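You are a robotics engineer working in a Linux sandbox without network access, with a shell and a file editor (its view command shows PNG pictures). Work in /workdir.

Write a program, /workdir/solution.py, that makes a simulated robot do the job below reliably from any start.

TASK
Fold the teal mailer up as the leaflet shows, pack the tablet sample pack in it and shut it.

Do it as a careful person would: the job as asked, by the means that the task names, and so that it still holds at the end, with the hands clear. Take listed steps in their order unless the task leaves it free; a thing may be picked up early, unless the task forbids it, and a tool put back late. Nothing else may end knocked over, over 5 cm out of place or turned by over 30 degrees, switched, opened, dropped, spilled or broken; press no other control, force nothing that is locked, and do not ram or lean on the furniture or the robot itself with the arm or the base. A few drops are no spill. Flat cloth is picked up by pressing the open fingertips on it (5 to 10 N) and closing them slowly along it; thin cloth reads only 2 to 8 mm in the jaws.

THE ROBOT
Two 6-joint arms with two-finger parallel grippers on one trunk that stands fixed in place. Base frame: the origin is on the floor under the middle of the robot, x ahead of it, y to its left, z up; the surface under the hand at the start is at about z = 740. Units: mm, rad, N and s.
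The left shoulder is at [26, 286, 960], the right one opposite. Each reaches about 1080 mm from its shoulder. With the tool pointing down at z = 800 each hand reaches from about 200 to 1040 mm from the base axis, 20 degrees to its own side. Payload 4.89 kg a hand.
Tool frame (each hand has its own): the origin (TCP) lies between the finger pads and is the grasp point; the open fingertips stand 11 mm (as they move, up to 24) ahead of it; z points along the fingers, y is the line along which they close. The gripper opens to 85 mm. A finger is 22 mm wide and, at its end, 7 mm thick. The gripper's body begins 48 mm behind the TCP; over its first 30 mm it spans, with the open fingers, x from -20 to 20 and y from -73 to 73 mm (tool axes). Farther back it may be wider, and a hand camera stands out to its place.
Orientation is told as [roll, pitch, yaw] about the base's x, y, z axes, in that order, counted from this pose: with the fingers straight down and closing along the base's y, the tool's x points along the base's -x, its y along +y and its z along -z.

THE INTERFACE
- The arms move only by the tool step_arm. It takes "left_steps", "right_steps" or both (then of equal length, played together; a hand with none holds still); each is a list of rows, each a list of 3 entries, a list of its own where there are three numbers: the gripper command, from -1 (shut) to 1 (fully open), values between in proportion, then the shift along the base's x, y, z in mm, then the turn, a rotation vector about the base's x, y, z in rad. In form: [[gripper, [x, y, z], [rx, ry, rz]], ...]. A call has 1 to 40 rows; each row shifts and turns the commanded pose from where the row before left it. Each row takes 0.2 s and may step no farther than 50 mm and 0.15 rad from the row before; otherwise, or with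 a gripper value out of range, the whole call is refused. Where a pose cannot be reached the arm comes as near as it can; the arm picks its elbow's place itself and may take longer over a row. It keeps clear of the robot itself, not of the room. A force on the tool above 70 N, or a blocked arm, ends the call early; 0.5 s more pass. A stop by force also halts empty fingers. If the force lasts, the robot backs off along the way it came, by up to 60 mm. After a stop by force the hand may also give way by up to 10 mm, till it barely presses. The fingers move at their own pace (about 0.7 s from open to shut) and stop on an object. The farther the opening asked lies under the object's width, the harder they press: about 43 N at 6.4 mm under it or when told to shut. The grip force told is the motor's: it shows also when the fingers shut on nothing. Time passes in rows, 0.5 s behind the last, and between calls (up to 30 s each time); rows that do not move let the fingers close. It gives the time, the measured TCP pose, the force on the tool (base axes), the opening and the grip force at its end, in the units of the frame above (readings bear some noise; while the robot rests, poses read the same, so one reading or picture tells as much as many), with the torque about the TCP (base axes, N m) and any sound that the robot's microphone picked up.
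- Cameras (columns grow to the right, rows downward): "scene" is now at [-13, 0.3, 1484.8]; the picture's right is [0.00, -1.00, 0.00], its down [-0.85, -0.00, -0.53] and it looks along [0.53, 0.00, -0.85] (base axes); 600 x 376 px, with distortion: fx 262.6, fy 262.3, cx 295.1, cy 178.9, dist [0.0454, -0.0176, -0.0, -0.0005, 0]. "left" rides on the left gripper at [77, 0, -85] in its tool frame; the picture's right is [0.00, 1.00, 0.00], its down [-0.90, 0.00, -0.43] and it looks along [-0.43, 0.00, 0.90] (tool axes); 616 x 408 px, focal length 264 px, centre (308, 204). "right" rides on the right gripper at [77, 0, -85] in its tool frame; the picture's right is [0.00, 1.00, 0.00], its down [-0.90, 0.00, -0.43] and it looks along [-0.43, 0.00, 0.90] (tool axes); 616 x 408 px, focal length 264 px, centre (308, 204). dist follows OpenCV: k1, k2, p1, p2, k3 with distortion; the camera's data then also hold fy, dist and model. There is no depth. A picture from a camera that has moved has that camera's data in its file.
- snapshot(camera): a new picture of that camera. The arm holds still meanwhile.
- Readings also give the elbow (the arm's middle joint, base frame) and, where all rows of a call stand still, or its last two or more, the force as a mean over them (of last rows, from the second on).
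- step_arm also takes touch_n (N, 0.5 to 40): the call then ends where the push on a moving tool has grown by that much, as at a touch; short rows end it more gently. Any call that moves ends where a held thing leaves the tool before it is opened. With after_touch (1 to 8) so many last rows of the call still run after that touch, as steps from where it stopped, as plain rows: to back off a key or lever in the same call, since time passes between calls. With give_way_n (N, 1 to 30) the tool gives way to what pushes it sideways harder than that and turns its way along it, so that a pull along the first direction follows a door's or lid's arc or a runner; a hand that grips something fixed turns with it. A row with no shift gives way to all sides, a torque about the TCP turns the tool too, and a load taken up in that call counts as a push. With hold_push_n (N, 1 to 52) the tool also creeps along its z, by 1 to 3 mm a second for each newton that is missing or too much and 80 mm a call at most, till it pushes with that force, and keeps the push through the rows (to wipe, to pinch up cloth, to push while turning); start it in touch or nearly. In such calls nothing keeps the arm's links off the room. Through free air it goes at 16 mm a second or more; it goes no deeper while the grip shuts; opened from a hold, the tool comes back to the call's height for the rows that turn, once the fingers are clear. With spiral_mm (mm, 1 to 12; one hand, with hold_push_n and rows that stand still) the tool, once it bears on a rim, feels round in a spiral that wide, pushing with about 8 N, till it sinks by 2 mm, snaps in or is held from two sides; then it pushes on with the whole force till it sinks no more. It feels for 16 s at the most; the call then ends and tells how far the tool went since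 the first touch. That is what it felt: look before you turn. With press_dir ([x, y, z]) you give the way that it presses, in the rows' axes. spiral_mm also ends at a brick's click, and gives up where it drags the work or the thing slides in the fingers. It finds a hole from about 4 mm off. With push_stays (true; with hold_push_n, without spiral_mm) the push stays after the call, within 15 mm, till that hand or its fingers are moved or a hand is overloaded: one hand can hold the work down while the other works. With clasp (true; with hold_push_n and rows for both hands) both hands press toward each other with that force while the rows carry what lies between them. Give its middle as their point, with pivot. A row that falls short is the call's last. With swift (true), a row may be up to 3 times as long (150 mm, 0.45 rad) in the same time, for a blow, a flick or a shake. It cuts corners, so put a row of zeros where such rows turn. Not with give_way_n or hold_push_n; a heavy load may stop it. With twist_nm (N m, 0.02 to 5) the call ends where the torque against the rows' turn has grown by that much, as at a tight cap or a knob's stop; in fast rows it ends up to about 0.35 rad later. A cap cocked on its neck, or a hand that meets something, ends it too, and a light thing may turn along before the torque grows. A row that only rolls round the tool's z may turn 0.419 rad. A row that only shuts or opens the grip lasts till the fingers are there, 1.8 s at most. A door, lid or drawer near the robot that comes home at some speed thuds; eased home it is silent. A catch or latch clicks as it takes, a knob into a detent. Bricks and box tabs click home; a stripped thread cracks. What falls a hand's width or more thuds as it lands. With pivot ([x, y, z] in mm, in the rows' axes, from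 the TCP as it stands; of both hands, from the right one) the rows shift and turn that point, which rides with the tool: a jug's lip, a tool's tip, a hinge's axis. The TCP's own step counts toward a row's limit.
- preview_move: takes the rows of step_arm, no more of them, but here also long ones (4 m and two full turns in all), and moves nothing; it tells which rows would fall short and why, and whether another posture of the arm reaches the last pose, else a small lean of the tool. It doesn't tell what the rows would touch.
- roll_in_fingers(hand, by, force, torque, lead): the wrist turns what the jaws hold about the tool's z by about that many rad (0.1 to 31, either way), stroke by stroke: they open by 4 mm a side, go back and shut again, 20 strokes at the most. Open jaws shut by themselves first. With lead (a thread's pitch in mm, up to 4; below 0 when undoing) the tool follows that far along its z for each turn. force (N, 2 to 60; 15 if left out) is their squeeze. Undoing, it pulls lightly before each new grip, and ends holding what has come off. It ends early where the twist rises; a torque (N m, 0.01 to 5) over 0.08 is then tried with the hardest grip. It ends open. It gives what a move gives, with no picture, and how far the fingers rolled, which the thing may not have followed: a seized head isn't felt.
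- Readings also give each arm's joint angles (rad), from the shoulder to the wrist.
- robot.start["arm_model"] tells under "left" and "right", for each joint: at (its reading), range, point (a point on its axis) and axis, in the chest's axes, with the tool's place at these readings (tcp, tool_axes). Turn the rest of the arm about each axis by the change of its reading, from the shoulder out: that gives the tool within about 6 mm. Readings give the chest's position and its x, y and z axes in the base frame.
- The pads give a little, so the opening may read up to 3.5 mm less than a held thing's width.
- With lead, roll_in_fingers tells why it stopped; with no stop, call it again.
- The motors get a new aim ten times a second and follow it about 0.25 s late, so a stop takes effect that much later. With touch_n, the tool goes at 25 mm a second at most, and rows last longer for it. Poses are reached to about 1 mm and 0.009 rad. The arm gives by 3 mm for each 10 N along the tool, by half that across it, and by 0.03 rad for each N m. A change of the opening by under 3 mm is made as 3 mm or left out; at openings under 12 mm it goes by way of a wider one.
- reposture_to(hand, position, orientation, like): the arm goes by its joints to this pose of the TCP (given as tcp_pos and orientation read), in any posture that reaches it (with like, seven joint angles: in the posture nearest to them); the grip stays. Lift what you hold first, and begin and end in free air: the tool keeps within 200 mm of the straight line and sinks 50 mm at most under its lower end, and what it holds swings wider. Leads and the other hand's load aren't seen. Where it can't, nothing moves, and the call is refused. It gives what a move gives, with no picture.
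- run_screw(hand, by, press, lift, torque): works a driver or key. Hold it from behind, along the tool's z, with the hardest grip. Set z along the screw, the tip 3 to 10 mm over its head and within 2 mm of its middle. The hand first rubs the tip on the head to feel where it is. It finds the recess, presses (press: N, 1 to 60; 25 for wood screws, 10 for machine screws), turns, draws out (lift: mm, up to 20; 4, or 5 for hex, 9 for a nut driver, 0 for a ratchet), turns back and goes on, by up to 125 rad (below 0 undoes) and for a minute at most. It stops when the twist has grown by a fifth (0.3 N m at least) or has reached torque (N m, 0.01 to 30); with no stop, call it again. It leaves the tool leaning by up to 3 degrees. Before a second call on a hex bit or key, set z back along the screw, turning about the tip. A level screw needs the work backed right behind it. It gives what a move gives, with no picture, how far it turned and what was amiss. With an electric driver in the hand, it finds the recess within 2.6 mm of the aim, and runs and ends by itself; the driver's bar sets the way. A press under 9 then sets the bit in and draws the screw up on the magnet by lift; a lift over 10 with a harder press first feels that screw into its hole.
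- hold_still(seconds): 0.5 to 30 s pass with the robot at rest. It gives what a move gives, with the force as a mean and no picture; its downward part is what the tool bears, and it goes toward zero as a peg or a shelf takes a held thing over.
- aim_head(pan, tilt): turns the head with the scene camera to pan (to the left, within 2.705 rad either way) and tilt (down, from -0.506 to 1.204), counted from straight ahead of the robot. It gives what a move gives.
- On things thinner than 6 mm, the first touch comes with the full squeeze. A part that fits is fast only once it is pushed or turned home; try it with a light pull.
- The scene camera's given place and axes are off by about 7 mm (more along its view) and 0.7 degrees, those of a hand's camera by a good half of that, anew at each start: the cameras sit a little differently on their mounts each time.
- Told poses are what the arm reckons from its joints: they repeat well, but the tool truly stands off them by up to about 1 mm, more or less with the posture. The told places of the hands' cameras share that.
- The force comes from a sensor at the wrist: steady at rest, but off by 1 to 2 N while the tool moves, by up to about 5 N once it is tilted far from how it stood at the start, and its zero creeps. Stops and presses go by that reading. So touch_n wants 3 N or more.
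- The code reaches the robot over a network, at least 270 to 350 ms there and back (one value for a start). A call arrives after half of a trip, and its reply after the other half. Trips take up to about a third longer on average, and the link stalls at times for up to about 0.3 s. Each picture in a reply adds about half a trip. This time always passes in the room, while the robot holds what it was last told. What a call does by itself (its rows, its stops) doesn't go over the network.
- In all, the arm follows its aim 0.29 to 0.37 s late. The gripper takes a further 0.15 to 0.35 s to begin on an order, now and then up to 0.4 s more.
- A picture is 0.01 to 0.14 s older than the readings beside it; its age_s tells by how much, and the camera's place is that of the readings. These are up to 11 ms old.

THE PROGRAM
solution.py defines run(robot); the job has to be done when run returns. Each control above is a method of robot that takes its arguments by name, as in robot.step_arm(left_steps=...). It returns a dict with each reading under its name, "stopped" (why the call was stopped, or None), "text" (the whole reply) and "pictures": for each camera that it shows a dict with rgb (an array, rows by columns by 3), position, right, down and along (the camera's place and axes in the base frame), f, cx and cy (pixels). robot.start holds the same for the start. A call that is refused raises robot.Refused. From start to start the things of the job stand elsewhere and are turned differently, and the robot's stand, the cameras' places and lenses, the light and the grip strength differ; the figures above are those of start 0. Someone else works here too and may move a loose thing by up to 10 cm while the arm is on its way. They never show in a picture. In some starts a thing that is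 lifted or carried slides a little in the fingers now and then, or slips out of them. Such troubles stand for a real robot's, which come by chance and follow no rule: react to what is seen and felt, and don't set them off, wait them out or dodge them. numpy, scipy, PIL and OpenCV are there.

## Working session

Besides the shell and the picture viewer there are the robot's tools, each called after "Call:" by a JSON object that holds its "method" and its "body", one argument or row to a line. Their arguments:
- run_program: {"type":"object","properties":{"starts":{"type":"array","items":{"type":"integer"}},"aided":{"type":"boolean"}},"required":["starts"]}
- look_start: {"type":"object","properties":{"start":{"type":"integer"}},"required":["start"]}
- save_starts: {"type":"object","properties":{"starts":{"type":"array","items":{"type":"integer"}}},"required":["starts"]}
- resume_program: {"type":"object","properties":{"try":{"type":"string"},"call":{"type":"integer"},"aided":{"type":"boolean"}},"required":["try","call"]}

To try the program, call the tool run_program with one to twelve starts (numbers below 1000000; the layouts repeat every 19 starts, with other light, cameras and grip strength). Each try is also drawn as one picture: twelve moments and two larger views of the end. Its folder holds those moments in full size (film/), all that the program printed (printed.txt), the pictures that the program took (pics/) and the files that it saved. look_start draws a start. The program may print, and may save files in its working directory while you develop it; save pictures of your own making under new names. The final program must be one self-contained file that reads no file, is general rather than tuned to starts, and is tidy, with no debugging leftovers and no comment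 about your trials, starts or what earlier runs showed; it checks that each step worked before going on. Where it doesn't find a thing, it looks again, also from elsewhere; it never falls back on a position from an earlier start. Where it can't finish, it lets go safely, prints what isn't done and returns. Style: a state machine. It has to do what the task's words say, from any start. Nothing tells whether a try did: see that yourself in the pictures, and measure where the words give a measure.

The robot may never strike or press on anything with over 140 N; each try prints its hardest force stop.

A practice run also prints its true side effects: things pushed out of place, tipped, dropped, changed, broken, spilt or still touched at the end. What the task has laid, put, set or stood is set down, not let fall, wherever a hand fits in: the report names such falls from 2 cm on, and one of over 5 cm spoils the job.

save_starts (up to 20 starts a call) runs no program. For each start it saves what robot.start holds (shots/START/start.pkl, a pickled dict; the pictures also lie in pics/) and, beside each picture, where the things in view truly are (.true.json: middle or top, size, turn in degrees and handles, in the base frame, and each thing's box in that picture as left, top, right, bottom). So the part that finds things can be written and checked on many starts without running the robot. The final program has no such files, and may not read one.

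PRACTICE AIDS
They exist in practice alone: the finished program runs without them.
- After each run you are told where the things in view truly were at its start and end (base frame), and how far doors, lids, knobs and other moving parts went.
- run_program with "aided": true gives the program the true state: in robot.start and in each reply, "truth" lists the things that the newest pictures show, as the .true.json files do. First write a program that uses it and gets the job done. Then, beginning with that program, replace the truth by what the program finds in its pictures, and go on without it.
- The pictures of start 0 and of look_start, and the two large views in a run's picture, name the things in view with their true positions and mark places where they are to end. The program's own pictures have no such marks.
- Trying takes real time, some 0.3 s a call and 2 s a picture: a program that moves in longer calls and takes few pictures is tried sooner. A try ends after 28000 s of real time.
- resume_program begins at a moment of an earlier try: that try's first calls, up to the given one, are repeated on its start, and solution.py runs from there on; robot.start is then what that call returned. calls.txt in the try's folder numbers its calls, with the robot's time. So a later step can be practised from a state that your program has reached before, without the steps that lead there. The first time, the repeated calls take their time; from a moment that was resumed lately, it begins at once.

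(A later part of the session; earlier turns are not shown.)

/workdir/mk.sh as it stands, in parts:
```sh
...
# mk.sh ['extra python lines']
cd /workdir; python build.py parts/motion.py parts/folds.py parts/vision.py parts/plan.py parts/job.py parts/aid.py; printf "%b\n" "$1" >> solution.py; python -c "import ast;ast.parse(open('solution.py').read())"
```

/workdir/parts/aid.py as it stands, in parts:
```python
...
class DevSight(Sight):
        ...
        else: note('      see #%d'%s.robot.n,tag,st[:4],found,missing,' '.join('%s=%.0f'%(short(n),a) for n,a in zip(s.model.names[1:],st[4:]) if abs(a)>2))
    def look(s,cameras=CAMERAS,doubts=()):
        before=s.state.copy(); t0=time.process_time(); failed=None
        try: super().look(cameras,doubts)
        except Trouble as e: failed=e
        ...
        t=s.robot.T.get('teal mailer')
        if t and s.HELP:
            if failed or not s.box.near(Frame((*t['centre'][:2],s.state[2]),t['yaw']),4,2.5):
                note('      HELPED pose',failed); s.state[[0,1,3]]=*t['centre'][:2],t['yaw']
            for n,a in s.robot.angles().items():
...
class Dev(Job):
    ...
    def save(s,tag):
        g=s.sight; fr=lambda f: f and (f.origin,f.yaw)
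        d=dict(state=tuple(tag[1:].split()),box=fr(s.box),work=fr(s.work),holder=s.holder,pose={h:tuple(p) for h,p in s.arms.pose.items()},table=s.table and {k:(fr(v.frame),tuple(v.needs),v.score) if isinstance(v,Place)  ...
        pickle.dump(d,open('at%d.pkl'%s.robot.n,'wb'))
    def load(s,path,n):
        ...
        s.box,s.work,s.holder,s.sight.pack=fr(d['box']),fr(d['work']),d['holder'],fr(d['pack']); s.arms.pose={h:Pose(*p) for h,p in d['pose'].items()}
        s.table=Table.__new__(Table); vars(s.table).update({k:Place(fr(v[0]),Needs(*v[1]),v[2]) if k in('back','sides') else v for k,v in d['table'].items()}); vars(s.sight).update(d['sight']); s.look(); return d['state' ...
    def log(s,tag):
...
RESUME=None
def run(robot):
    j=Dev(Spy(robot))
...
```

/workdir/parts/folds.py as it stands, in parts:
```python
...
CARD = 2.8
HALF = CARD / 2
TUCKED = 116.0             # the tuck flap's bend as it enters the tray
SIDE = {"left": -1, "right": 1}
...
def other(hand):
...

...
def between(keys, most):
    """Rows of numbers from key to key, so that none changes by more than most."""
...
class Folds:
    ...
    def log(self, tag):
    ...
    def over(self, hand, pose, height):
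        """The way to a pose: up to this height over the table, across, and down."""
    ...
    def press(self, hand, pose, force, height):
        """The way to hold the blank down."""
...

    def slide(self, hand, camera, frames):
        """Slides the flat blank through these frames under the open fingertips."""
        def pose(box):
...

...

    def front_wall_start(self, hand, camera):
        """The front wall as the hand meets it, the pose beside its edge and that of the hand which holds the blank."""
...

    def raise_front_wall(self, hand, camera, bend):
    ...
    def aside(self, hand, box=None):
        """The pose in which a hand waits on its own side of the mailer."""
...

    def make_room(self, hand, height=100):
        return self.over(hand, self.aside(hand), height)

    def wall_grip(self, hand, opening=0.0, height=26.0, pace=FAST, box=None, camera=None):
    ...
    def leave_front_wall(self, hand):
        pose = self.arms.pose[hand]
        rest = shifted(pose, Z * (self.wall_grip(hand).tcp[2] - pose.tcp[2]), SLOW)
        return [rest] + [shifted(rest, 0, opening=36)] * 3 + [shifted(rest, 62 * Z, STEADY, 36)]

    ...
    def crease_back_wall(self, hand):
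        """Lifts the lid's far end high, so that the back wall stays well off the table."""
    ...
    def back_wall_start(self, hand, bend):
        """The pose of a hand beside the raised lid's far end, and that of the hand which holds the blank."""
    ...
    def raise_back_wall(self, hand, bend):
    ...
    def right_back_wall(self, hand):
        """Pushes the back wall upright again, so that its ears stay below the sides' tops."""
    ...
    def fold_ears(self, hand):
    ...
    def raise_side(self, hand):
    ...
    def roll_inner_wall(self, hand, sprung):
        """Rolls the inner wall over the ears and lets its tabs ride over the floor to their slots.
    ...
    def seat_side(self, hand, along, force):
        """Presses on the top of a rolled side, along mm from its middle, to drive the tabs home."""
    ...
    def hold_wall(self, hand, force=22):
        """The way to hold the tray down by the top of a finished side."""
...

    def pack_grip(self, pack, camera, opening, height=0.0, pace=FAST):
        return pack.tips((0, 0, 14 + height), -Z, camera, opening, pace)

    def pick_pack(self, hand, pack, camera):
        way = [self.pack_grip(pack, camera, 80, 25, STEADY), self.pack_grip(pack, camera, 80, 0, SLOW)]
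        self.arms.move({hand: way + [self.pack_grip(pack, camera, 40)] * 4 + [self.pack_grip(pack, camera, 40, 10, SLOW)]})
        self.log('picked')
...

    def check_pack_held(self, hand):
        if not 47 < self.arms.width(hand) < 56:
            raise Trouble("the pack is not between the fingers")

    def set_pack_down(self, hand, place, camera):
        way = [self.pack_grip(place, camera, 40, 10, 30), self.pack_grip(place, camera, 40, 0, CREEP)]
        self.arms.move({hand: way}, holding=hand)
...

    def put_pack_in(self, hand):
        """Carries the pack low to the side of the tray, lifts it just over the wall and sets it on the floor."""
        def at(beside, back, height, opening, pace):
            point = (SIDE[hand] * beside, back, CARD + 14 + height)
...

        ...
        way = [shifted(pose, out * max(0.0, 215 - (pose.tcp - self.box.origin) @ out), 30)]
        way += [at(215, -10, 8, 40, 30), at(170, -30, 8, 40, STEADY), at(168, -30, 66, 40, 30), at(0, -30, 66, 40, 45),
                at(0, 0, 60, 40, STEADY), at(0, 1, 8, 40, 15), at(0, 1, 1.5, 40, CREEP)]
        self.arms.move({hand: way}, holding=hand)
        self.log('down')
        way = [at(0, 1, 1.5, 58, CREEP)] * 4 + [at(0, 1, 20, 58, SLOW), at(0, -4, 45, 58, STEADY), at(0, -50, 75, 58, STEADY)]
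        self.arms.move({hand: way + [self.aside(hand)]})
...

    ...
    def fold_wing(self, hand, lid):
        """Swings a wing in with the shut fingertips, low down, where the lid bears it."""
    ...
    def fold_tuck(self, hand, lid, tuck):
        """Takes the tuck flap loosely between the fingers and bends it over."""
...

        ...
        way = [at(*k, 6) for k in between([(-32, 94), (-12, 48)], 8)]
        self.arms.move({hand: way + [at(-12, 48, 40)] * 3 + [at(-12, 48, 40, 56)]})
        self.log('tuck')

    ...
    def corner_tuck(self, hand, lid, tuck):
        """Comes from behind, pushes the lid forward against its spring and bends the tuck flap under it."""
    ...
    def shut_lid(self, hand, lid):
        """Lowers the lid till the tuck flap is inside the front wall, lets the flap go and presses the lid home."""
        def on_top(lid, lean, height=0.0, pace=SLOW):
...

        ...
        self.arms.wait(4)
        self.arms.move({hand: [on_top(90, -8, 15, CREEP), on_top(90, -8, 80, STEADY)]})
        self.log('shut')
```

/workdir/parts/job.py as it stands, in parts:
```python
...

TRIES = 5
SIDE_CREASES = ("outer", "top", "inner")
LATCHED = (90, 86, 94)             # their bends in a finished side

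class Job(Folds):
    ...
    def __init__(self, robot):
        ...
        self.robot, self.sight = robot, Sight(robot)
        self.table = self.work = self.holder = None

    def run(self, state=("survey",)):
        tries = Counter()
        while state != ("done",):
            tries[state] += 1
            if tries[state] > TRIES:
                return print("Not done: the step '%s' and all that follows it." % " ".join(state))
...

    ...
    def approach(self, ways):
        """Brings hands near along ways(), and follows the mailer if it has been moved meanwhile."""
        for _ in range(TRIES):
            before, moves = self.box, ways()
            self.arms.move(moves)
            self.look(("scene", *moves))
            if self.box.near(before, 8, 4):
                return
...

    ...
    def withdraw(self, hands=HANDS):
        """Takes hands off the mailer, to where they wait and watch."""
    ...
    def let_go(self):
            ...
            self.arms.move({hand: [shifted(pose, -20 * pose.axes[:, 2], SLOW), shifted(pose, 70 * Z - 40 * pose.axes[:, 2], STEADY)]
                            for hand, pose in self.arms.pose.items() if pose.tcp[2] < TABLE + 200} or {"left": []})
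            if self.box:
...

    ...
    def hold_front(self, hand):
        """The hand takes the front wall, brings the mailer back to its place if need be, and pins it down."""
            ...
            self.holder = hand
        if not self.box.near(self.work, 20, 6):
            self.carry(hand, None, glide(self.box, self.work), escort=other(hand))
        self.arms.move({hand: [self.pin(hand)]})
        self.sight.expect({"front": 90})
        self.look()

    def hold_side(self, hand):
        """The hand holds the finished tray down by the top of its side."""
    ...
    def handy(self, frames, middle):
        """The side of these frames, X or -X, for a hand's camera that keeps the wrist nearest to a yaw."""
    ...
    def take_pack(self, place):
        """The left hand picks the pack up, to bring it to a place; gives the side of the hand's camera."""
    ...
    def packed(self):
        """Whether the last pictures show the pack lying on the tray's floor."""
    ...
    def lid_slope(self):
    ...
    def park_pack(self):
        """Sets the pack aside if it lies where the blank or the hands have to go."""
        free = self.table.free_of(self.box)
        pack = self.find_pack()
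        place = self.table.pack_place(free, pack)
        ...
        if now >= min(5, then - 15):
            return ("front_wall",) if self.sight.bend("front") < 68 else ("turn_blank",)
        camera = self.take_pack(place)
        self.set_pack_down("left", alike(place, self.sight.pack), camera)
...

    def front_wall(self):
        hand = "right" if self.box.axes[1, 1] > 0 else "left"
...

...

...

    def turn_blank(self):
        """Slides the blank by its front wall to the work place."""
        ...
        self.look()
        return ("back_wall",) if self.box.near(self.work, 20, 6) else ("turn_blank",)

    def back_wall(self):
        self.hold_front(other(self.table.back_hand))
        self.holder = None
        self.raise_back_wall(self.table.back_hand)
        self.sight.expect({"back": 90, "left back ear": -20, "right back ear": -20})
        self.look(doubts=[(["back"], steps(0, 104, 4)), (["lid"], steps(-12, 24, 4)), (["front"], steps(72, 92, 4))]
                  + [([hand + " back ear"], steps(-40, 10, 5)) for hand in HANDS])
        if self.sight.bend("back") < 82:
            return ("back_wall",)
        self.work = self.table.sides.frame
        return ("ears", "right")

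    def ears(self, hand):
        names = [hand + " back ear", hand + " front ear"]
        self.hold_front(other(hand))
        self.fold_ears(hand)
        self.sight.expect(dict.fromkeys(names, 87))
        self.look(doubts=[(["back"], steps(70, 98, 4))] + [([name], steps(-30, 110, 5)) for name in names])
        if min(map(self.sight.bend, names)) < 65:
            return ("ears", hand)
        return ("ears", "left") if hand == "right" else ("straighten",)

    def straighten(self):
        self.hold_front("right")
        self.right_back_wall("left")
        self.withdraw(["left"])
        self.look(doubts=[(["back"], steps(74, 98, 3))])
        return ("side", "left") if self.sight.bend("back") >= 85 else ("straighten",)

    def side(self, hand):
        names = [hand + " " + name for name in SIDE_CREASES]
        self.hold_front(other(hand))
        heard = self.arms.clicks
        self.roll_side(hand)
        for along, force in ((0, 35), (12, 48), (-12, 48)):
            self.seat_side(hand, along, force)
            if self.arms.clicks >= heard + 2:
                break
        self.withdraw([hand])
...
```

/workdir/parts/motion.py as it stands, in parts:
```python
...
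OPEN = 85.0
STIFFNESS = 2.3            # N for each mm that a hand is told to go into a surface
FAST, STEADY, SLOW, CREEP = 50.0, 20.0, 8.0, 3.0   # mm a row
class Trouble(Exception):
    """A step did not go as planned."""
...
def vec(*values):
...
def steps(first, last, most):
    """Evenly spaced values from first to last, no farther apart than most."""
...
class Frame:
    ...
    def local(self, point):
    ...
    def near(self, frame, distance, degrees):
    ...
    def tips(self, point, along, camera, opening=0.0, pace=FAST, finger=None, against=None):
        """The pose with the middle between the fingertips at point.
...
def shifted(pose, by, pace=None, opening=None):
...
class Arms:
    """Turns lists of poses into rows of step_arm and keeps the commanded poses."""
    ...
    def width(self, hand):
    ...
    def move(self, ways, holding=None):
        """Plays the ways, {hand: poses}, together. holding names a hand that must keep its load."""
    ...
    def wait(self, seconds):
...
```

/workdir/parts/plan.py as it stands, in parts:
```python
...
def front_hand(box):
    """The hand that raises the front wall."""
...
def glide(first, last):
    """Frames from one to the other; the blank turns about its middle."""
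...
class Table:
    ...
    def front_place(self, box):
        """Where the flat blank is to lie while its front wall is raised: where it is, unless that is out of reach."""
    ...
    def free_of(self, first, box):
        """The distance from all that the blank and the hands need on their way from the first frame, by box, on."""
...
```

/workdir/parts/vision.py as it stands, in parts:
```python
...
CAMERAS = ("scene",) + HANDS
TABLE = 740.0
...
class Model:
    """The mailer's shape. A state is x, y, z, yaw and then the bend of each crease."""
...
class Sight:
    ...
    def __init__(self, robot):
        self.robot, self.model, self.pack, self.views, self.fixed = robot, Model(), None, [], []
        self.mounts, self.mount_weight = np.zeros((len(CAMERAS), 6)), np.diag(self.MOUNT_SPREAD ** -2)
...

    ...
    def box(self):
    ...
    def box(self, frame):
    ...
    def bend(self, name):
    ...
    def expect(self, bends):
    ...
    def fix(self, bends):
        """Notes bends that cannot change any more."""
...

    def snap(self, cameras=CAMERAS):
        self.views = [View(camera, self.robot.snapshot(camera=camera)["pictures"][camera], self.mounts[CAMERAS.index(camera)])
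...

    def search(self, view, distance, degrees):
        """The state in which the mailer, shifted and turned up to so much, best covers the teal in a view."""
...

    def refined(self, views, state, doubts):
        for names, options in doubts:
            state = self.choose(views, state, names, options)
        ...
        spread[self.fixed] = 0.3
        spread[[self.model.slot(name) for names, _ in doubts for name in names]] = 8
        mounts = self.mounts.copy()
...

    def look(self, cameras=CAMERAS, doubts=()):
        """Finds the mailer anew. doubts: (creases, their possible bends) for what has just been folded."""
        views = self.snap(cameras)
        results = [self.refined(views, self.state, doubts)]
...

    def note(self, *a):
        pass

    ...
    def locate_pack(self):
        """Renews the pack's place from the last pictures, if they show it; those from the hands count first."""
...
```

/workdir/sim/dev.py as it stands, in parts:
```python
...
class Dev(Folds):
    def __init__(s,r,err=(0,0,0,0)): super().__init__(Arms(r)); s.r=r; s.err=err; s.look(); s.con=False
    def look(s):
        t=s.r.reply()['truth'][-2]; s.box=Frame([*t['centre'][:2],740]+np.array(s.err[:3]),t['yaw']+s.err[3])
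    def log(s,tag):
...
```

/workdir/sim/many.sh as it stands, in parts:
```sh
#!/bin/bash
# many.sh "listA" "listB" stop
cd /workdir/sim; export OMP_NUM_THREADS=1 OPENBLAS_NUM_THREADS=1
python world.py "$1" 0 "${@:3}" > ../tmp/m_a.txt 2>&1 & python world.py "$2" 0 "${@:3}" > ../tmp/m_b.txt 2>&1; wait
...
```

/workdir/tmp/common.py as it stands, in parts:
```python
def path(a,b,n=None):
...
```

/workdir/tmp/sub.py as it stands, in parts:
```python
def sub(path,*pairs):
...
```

```bash
cd /workdir; python - <<'EOF'
import sys; sys.path.insert(0,'tmp')
from sub import *
sub('parts/folds.py',
('''    def check_pack_held(self, hand):
        if not 47 < self.arms.width(hand) < 56:
''','''    def holds_pack(self, hand):
        return self.arms.pose[hand].opening == PACK_GRIP and 47 < self.arms.width(hand) < 56

    def check_pack_held(self, hand):
        if not self.holds_pack(hand):
'''),
("[self.pack_grip(pack, camera, 40)] * 4 + [self.pack_grip(pack, camera, 40, 10, SLOW)]})","[self.pack_grip(pack, camera)] * 4 + [self.pack_grip(pack, camera, PACK_GRIP, 10, SLOW)]})"),
("def pack_grip(self, pack, camera, opening, height","def pack_grip(self, pack, camera, opening=PACK_GRIP, height"),
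("[self.pack_grip(place, camera, 40, 10, 30), self.pack_grip(place, camera, 40, 0, CREEP)]","[self.pack_grip(place, camera, PACK_GRIP, 10, 30), self.pack_grip(place, camera, PACK_GRIP, 0, CREEP)]"),
("def at(beside, back, height, opening, pace):","def at(beside, back, height, pace, opening=PACK_GRIP):"),
('''        way += [at(215, -10, 8, 40, 30), at(170, -30, 8, 40, STEADY), at(168, -30, 66, 40, 30), at(0, -30, 66, 40, 45),
                at(0, 0, 60, 40, STEADY), at(0, 1, 8, 40, 15), at(0, 1, 1.5, 40, CREEP)]''',
'''        way += [at(215, -10, 8, 30), at(170, -30, 8, STEADY), at(168, -30, 66, 30), at(0, -30, 66, 45),
                at(0, 0, 60, STEADY), at(0, 1, 8, 15), at(0, 1, 1.5, CREEP)]'''),
("[at(0, 1, 1.5, 58, CREEP)] * 4 + [at(0, 1, 20, 58, SLOW), at(0, -4, 45, 58, STEADY), at(0, -50, 75, 58, STEADY)]",
 "[at(0, 1, 1.5, CREEP, 58)] * 4 + [at(0, 1, 20, SLOW, 58), at(0, -4, 45, STEADY, 58), at(0, -50, 75, STEADY, 58)]"),
("TUCKED =","PACK_GRIP = 40.0           # the opening asked on the pack\nTUCKED ="),
('''    def make_room(self, hand, height=100):
        return self.over(hand, self.aside(hand), height)
''','''    def make_room(self, hand):
        return self.over(hand, self.aside(hand), np.clip(self.box.local(self.arms.pose[hand].tcp)[2] - 24, 100, 200))
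'''),
("on_top(90, -8, 80, STEADY)]})","on_top(90, -8, 150, 30)]})"),
("[at(-12, 48, 40)] * 3 + [at(-12, 48, 40, 56)]})","[at(-12, 48, 40)] * 3 + [at(-12, 48, 40, 75)]})"),
)
sub('parts/vision.py',
("self.robot, self.model, self.pack, self.views, self.fixed = robot, Model(), None, [], []",
 "self.robot, self.model, self.pack = robot, Model(), None\n        self.views, self.fixed, self.doubts = [], [], []"),
('''    def snap(self, cameras=CAMERAS):''','''    def doubt(self, names, options):
        """Notes creases that are about to be bent; the next look picks their bends from these options."""
        self.doubts.append((names, options))

    def snap(self, cameras=CAMERAS):'''),
('''    def refined(self, views, state, doubts):
        for names, options in doubts:''','''    def refined(self, views, state):
        for names, options in self.doubts:'''),
("for names, _ in doubts for name","for names, _ in self.doubts for name"))
between('parts/vision.py',"    def look(self","    def note(",'''    def look(self):
        """Finds the mailer anew: where it was, else near by, else anywhere."""
        views = self.snap()
        results = [self.refined(views, self.state)]
        for share, distance, degrees in ((0.15, 150, 48), (0.4, 900, 180)):
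            state, found, missing = max(results, key=lambda result: result[1] - result[2])
            if missing > share * found or found < 60:
                results.append(self.refined(views, self.search(views[0], distance, degrees)))
        state, found, missing = max(results, key=lambda result: result[1] - result[2])
        self.note(state, found, missing, len(results))
        if missing > 0.4 * found or found < 60:
            raise Trouble("the mailer does not show as expected")
        self.state, self.doubts = state, []

''')
J='parts/job.py'
sub(J,("LATCHED = (90, 86, 94)             # their bends in a finished side",
"""LATCHED = (89.5, 93, 86.5)         # their bends in a finished side
SIDE_SHAPES = [(0, 0, 0), (25, 5, 5), (48, 22, 5), (48, 48, 45), (60, 60, 60), LATCHED]
LID_SHAPES = [(lid, tuck) for lid in range(-8, 65, 12) for tuck in range(-60, 61, 20)] + [(72, 95), (81, 90), (90, 89)]"""),
("        self.table = self.work = self.holder = None\n","""        self.table = self.work = None
        self.holder = self.presser = None   # the hand that grips the front wall, and the one that bears on a side
"""),
('''    def look(self, cameras=CAMERAS, doubts=()):
        self.sight.box = self.box
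        self.sight.look(cameras, doubts)''','''    def look(self):
        self.sight.box = self.box
        self.sight.look()'''),
('''            before, moves = self.box, ways()
            self.arms.move(moves)
            self.look(("scene", *moves))
''','''            before = self.box
            self.arms.move(ways())
            self.look()
'''),
('''            self.holder = None
        at_work''','''            self.holder = None
        if self.presser in hands:
            self.presser = None
        at_work'''),
('''                pose = self.arms.pose[hand]
                if pose.opening < self.arms.width(hand) - 6:
''','''                if self.holds_pack(hand):
'''),
('''            self.holder = None
            self.arms.move({hand: [shifted(pose, -20''','''            self.holder = self.presser = None
            self.arms.move({hand: [shifted(pose, -20'''),
(''' if pose.tcp[2] < TABLE + 200} or {"left": []})''',''' if pose.tcp[2] < TABLE + 250})'''),
('''        if not self.box.near(self.work, 20, 6):
            self.hold_front(hand)
        self.withdraw()
        self.approach(lambda: {hand: self.hold_wall(hand, 0)[:-2]})
        self.arms.move({hand: self.hold_wall(hand)[-2:]})
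''','''        if self.presser == hand:
            return
        if not self.box.near(self.work, 20, 6) and self.lid_slope() < 15:
            self.hold_front(hand)
        self.withdraw()
        self.approach(lambda: {hand: self.hold_wall(hand, 0)[:-2]})
        self.arms.move({hand: self.hold_wall(hand)[-2:]})
        self.presser = hand
'''),
('''        free = self.table.free_of(self.box)
''','''        flat = self.sight.bend("front") < 68
        start = self.table.front_place(self.box) if flat else self.box
        free = self.table.free_of(self.box, start)
'''),
('''            return ("front_wall",) if self.sight.bend("front") < 68 else ("turn_blank",)
''','''            return ("turn_blank",) if not flat else ("front_wall",) if start.near(self.box, 20, 1) else ("slide_blank",)
'''))
between(J,"    def front_wall(self)","    def turn_blank",'''    def slide_blank(self):
        """Slides the flat blank to where both hands reach its front wall."""
        hand = other(front_hand(self.box))
        camera = self.handy([self.box], Arms.FREE_YAW[hand])
        self.approach(lambda: {hand: self.over(hand, self.sliding(self.box, camera, 65), 65)})
        self.slide(hand, camera, glide(self.box, self.table.front_place(self.box)))
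        self.withdraw()
        self.look()
        return ("park_pack",)

    def front_wall(self):
        def hover():
            poses = self.front_wall_start(hand, camera)[1:]
            return {h: self.over(h, shifted(pose, 65 * Z), 65) for h, pose in zip((hand, other(hand)), poses)}

        hand = front_hand(self.box)
        camera, planned = self.handy([self.box], -2 * Arms.FREE_YAW[other(hand)]), self.box
        self.approach(hover)
        if self.box.near(planned, 15, 6):
            self.sight.doubt(["front"], steps(0, 100, 5))
            self.raise_front_wall(hand, camera, self.sight.bend("front"))
            self.sight.expect({"left front ear": -8, "right front ear": -8})
        self.withdraw()
        self.look()
        return ("park_pack",)

''')
between(J,'''        return ("back_wall",) if self.box.near(self.work, 20, 6)''',"def run(robot)",'''        return ("back_wall",) if self.box.near(self.work, 20, 6) else ("turn_blank",)

    def back_crease(self):
        self.hold_front(other(self.table.back_hand))
        self.holder = None
        self.sight.doubt(["back"], steps(0, 48, 4))
        self.crease_back_wall(self.table.back_hand)
        self.look()
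        return ("back_wall",)

    def back_wall(self):
        def hover():
            beside, holding = self.back_wall_start(hand, self.sight.bend("back"))
            return {hand: self.over(hand, shifted(beside, 90 * SIDE[hand] * self.box.axes @ X), 90),
                    other(hand): self.over(other(hand), shifted(holding, 60 * Z), 80)}

        hand = self.table.back_hand
        if self.sight.bend("back") >= 80:
            self.work = self.table.sides.frame
            return ("ears", "right")
        if self.sight.bend("back") < 18:
            return ("back_crease",)
        if not self.box.near(self.work, 30, 8):
            self.hold_front(other(hand))
            self.withdraw()
        self.approach(hover)
        for names, options in ((["back"], steps(0, 104, 4)), (["lid"], steps(-12, 28, 4)), (["front"], steps(72, 92, 4))):
            self.sight.doubt(names, options)
        self.raise_back_wall(hand, self.sight.bend("back"))
        self.sight.expect({"back": 90, "left back ear": -28, "right back ear": -28})
        self.look()
        return ("back_wall",)

    def ears(self, hand):
        names = [hand + " back ear", hand + " front ear"]
        self.hold_front(other(hand))
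        self.sight.doubt(["back"], steps(70, 98, 4))
        for name in names:
            self.sight.doubt([name], steps(-30, 90, 8))
        self.fold_ears(hand)
        self.sight.expect(dict.fromkeys(names, 87))
        self.look()
        if min(map(self.sight.bend, names)) < 65:
            return ("ears", hand)
        return ("ears", "left") if hand == "right" else ("straighten",)

    def straighten(self):
        self.hold_front("right")
        self.sight.doubt(["back"], steps(74, 98, 3))
        self.right_back_wall("left")
        self.withdraw(["left"])
        self.look()
        self.arms.clicks = 0
        return ("side", "left") if self.sight.bend("back") >= 84 else ("straighten",)

    def side(self, hand):
        """Rolls a side over the ears and presses it till its two tabs click into the floor."""
        names, ears = [hand + " " + name for name in SIDE_CREASES], {hand + " back ear": 90, hand + " front ear": 90}
        self.hold_front(other(hand))
        outer, top, inner = map(self.sight.bend, names)
        self.sight.doubt(names, SIDE_SHAPES)
        if top + inner < 60:
            self.raise_side(hand)
        if outer < 84:
            self.roll_inner_wall(hand, top + inner >= 60)
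        for along, force in ((0, 35), (12, 48), (-12, 48), (25, 52), (-25, 52)):
            if self.arms.clicks < 2:
                self.seat_side(hand, along, force)
        self.withdraw([hand])
        self.sight.expect(ears)
        self.look()
        if self.sight.bend(names[0]) < 84:
            self.arms.clicks = 0
        if not self.arms.clicks:
            return ("side", hand)
        self.arms.clicks = 0
        self.sight.fix(dict(zip(names, LATCHED), **ears))
        if hand == "left":
            return ("side", "right")
        self.sight.fix({"front": 90, "back": 90})
        return ("pack",)

    def pack(self):
        if self.packed():
            return ("wing", "left")
        self.hold_side("right")
        self.sight.locate_pack()
        self.take_pack(self.box)
        self.put_pack_in("left")
        self.withdraw()
        self.look()
        return ("pack",)

    def wing(self, hand):
        self.hold_front(other(hand))
        self.sight.doubt([hand + " wing"], steps(0, 100, 5))
        self.sight.doubt(["lid"], steps(-12, 28, 4))
        self.fold_wing(hand, self.lid_slope())
        self.look()
        if self.sight.bend(hand + " wing") < 80:
            return ("wing", hand)
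        self.sight.fix({hand + " wing": 95})
        return ("wing", "right") if hand == "left" else ("tuck",)

    def tuck(self):
        self.hold_side("right")
        self.sight.doubt(["lid", "tuck"], LID_SHAPES)
        self.fold_tuck("left", self.lid_slope(), self.sight.bend("tuck"))
        self.withdraw(["left"])
        self.look()
        return ("shut",)

    def shut(self):
        if self.lid_slope() > 78:
            return ("done",)
        if self.sight.bend("tuck") < 25:
            return ("tuck",)
        self.hold_side("right")
        self.sight.doubt(["lid", "tuck"], LID_SHAPES)
        self.shut_lid("left", self.corner_tuck("left", self.lid_slope(), self.sight.bend("tuck")))
        self.withdraw()
        self.arms.wait(3)
        self.look()
        return ("shut",)


''')
between('parts/folds.py',"    def slide(self","    def front_wall_start",'''    def sliding(self, box, camera, height):
        """The pose of the open fingertips over the middle of the flat blank."""
        return box.tips(vec(0, 20, CARD + height), -Z, camera, OPEN, STEADY)

    def slide(self, hand, camera, frames):
        """Slides the flat blank through these frames by the friction of the fingertips."""
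        self.arms.move({hand: self.press(hand, self.sliding(self.box, camera, 0), 14, 40)})
        self.arms.move({hand: [self.sliding(box, camera, -14 / STIFFNESS) for box in frames]})
        self.box = frames[-1]
        self.log('slid')

''')
sub(J,("TRIES = 5","TRIES = 5\n"),("            if tries[state] > TRIES:","            if tries[state] > TRIES * (2 if state[0] in RETURNED_TO else 1):"),
("TRIES = 5\n\n",'TRIES = 5\nRETURNED_TO = ("park_pack", "back_wall", "shut")   # states that also judge the work of others\n'))
sub('parts/aid.py',
('''    def look(s,cameras=CAMERAS,doubts=()):
        before=s.state.copy();''','''    def look(s):
        doubts=list(s.doubts); before=s.state.copy();'''),("super().look(cameras,doubts)","super().look()"),
("        if t and s.HELP:\n","        if t and s.HELP:\n            s.doubts=[]\n"),
("holder=s.holder,","holder=s.holder,presser=s.presser,"),("; s.look(); return d['state']","; s.presser=d.get('presser','right' if d['state']==('shut',) else None); return s.resumed(d['state'])\n    def resumed(s,state): s.look(); return state"))
EOF
sed -n '/def turn_blank/,/def back_crease/p' parts/job.py; cd sim; timeout 570 ./many.sh "[10]" "[4]"
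```

```text
    def turn_blank(self):
        """Slides the blank by its front wall to the work place."""
        route = self.table.route(self.box, self.work)
        camera = self.handy([self.box] + route, -45)
        self.arms.move({"right": self.over("right", shifted(self.overhead("right"), -120 * Y), 150)})
        self.approach(lambda: {"left": self.above_front_wall("left", camera)})
        self.take_front_wall("left", camera)
        self.carry("left", camera, self.table.route(self.box, self.work))
        self.holder = "left"
        self.withdraw(HANDS if camera[0] > 0 else ["right"])
        self.look()
        return ("back_wall",) if self.box.near(self.work, 20, 6) else ("turn_blank",)

    def back_crease(self):
#### layout 10
  9.4 work right [([390.0, -90.0, 740.0], -90.0), ([460.0, -90.0, 740.0], -90.0)]
  9.4 margin -117 25 [635. 120. 740.]
 25.4 margin 25 25 [635. 125. 740.]
 25.4 =slide_blank
 38.6 margin 25 25 [635. 125. 740.]
 77.5 margin 25 25 [635. 125. 740.]
 90.2 =back_wall
 90.2 =back_crease
110.8 =back_wall
142.3 =back_wall
142.3 =ears right
175.0 =ears left
210.9 =straighten
223.7 =side left
      before rolled   ! l L4 | tuck flap 17.0
      before pinched   ! l L4 | tuck flap 9.2
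      before seated   ! l L4 | tuck flap 9.2
      before side   ! l L4 | tuck flap 18.5
246.6 =side right
      before rolled   ! r L4 | tuck flap 17.2
      before pinched   ! r L4 | tuck flap 9.1
      before seated   ! r L4 | tuck flap 8.9
      before side   ! r L4 | tuck flap 16.2
282.6 =pack    
317.9 =pack    
317.9 inside [2. 1. 3.]
317.9 =wing left
341.7 =wing right
370.2 =tuck    
398.8 =shut    
Traceback (most recent call last):
  File "/workdir/sim/world.py", line 75, in <module>
    try: j.run()
         ~~~~~^^
  File "/workdir/parts/job.py", line 28, in run
    state = getattr(self, state[0])(*state[1:])
  File "/workdir/parts/job.py", line 349, in shut
    self.shut_lid("left", self.corner_tuck("left", self.lid_slope(), self.sight.bend("tuck")))
                          ~~~~~~~~~~~~~~~~^^^^^^^^^^^^^^^^^^^^^^^^^^^^^^^^^^^^^^^^^^^^^^^^^^^
  File "/workdir/parts/folds.py", line 476, in corner_tuck
    self.check_astride(hand)
    ~~~~~~~~~~~~~~~~~~^^^^^^
  File "/workdir/parts/folds.py", line 464, in check_astride
    self.log('squeeze %.1f' % self.arms.squeeze(hand))
                              ~~~~~~~~~~~~~~~~~^^^^^^
  File "/workdir/parts/motion.py", line 122, in squeeze
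    return self.reading[hand + "_grip_force"]
           ~~~~~~~~~~~~^^^^^^^^^^^^^^^^^^^^^^
KeyError: 'left_grip_force'
#### layout 4
  9.4 work right [([315.0, -80.0, 740.0], -80.0), ([475.0, -10.0, 740.0], -80.0)]
  9.4 margin -35 26 [645. 205. 740.]
 25.2 margin 21 26 [645. 205. 740.]
 59.3 margin 21 26 [645. 205. 740.]
 76.2 =back_wall
 76.2 =back_crease
 96.8 =back_wall
      before hold   ! r driver | OBS leaflet 15.6; r coupler | OBS leaflet 16.6
128.3 =back_wall
      before =back_wall   ! r L3 | OBS leaflet 18.7; r L4 | OBS leaflet 12.6
128.3 =ears right
162.0 =ears left
      before ear   ! left joint3 margin 3.8
197.9 =straighten
210.7 =side left
      before rolled   ! l L4 | tuck flap 16.9
      before pinched   ! l L4 | tuck flap 9.0
      before seated   ! l L4 | tuck flap 9.0
      before side   ! l L4 | tuck flap 18.2
233.6 =side right
      before rolled   ! r L4 | tuck flap 17.2
      before pinched   ! r L4 | tuck flap 9.1
      before seated   ! r L4 | tuck flap 8.9
      before side   ! r L4 | tuck flap 16.2
269.6 =pack    
304.3 =pack    
304.3 inside [-0. -0.  3.]
304.3 =wing left
328.1 =wing right
356.6 =tuck    
385.2 =shut    
Traceback (most recent call last):
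  File "/workdir/sim/world.py", line 75, in <module>
    try: j.run()
         ~~~~~^^
  File "/workdir/parts/job.py", line 28, in run
    state = getattr(self, state[0])(*state[1:])
  File "/workdir/parts/job.py", line 349, in shut
    self.shut_lid("left", self.corner_tuck("left", self.lid_slope(), self.sight.bend("tuck")))
                          ~~~~~~~~~~~~~~~~^^^^^^^^^^^^^^^^^^^^^^^^^^^^^^^^^^^^^^^^^^^^^^^^^^^
  File "/workdir/parts/folds.py", line 476, in corner_tuck
    self.check_astride(hand)
    ~~~~~~~~~~~~~~~~~~^^^^^^
  File "/workdir/parts/folds.py", line 464, in check_astride
    self.log('squeeze %.1f' % self.arms.squeeze(hand))
                              ~~~~~~~~~~~~~~~~~^^^^^^
  File "/workdir/parts/motion.py", line 122, in squeeze
    return self.reading[hand + "_grip_force"]
           ~~~~~~~~~~~~^^^^^^^^^^^^^^^^^^^^^^
KeyError: 'left_grip_force'
```

```bash
cd /workdir && ls && ls parts sim tmp runs | head -150 && wc -l parts/*.py && cat mk.sh
```

```text
__pycache__
build.py
lib0.py
mk.sh
parts
pics
runs
shots
sim
solution.py
start0
tmp
parts:
aid.py
folds.py
job.py
motion.py
plan.py
vision.py

runs:
002_start0
003_start0
004_start0
005_start0
006_start0
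007_start0
008_start0
009_start0
010_start0
011_start0
012_start0
013_start0
014_start0
015_start1
015_start12
015_start7
015_start9
016_start0
016_start11
016_start2
016_start4
016_start7
016_start9
017_start0
018_start0
019_start0
020_start0
022_start0
022_start19
022_start38
022_start57
022_start76
022_start95
023_start19
024_start0
024_start19
024_start38
024_start57
025_start0
026_start0
028_start0
028_start1
028_start10
028_start12
028_start4
028_start9

sim:
dev.py
local.py
looks.py
m1.py
m2.py
many.sh
ov.py
p1.py
p2.py
p3.py
replay.py
res.py
swept.py
swept2.py
t0.py
t1.py
t2.py
t3.py
t4.py
v1.py
vdev.py
world.py
wrists.py

tmp:
a.png
aid_old.py
b.png
c.png
common.py
e1.py
e2.py
e3.py
e4.py
e5.py
e6.py
e7.py
e8.py
e9.py
ears.st
geo.py
m_3.txt
m_a.txt
m_b.txt
mos.py
o1.txt
o2.txt
o4.png
o5.png
o6.png
o7.png
o8.png
oraw4.png
oraw5.png
oraw6.png
oraw7.png
oraw8.png
ortho.py
r1.txt
r2.txt
show.sh
sides.st
st.py
state.py
sub.py
swept.pkl
top.py
tuck.st
walls.st
wings.st
   83 parts/aid.py
  492 parts/folds.py
  357 parts/job.py
  194 parts/motion.py
  167 parts/plan.py
  384 parts/vision.py
 1677 total
#!/bin/bash
# mk.sh ['extra python lines']
cd /workdir; python build.py parts/motion.py parts/folds.py parts/vision.py parts/plan.py parts/job.py parts/aid.py; printf "%b\n" "$1" >> solution.py; python -c "import ast;ast.parse(open('solution.py').read())"
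```

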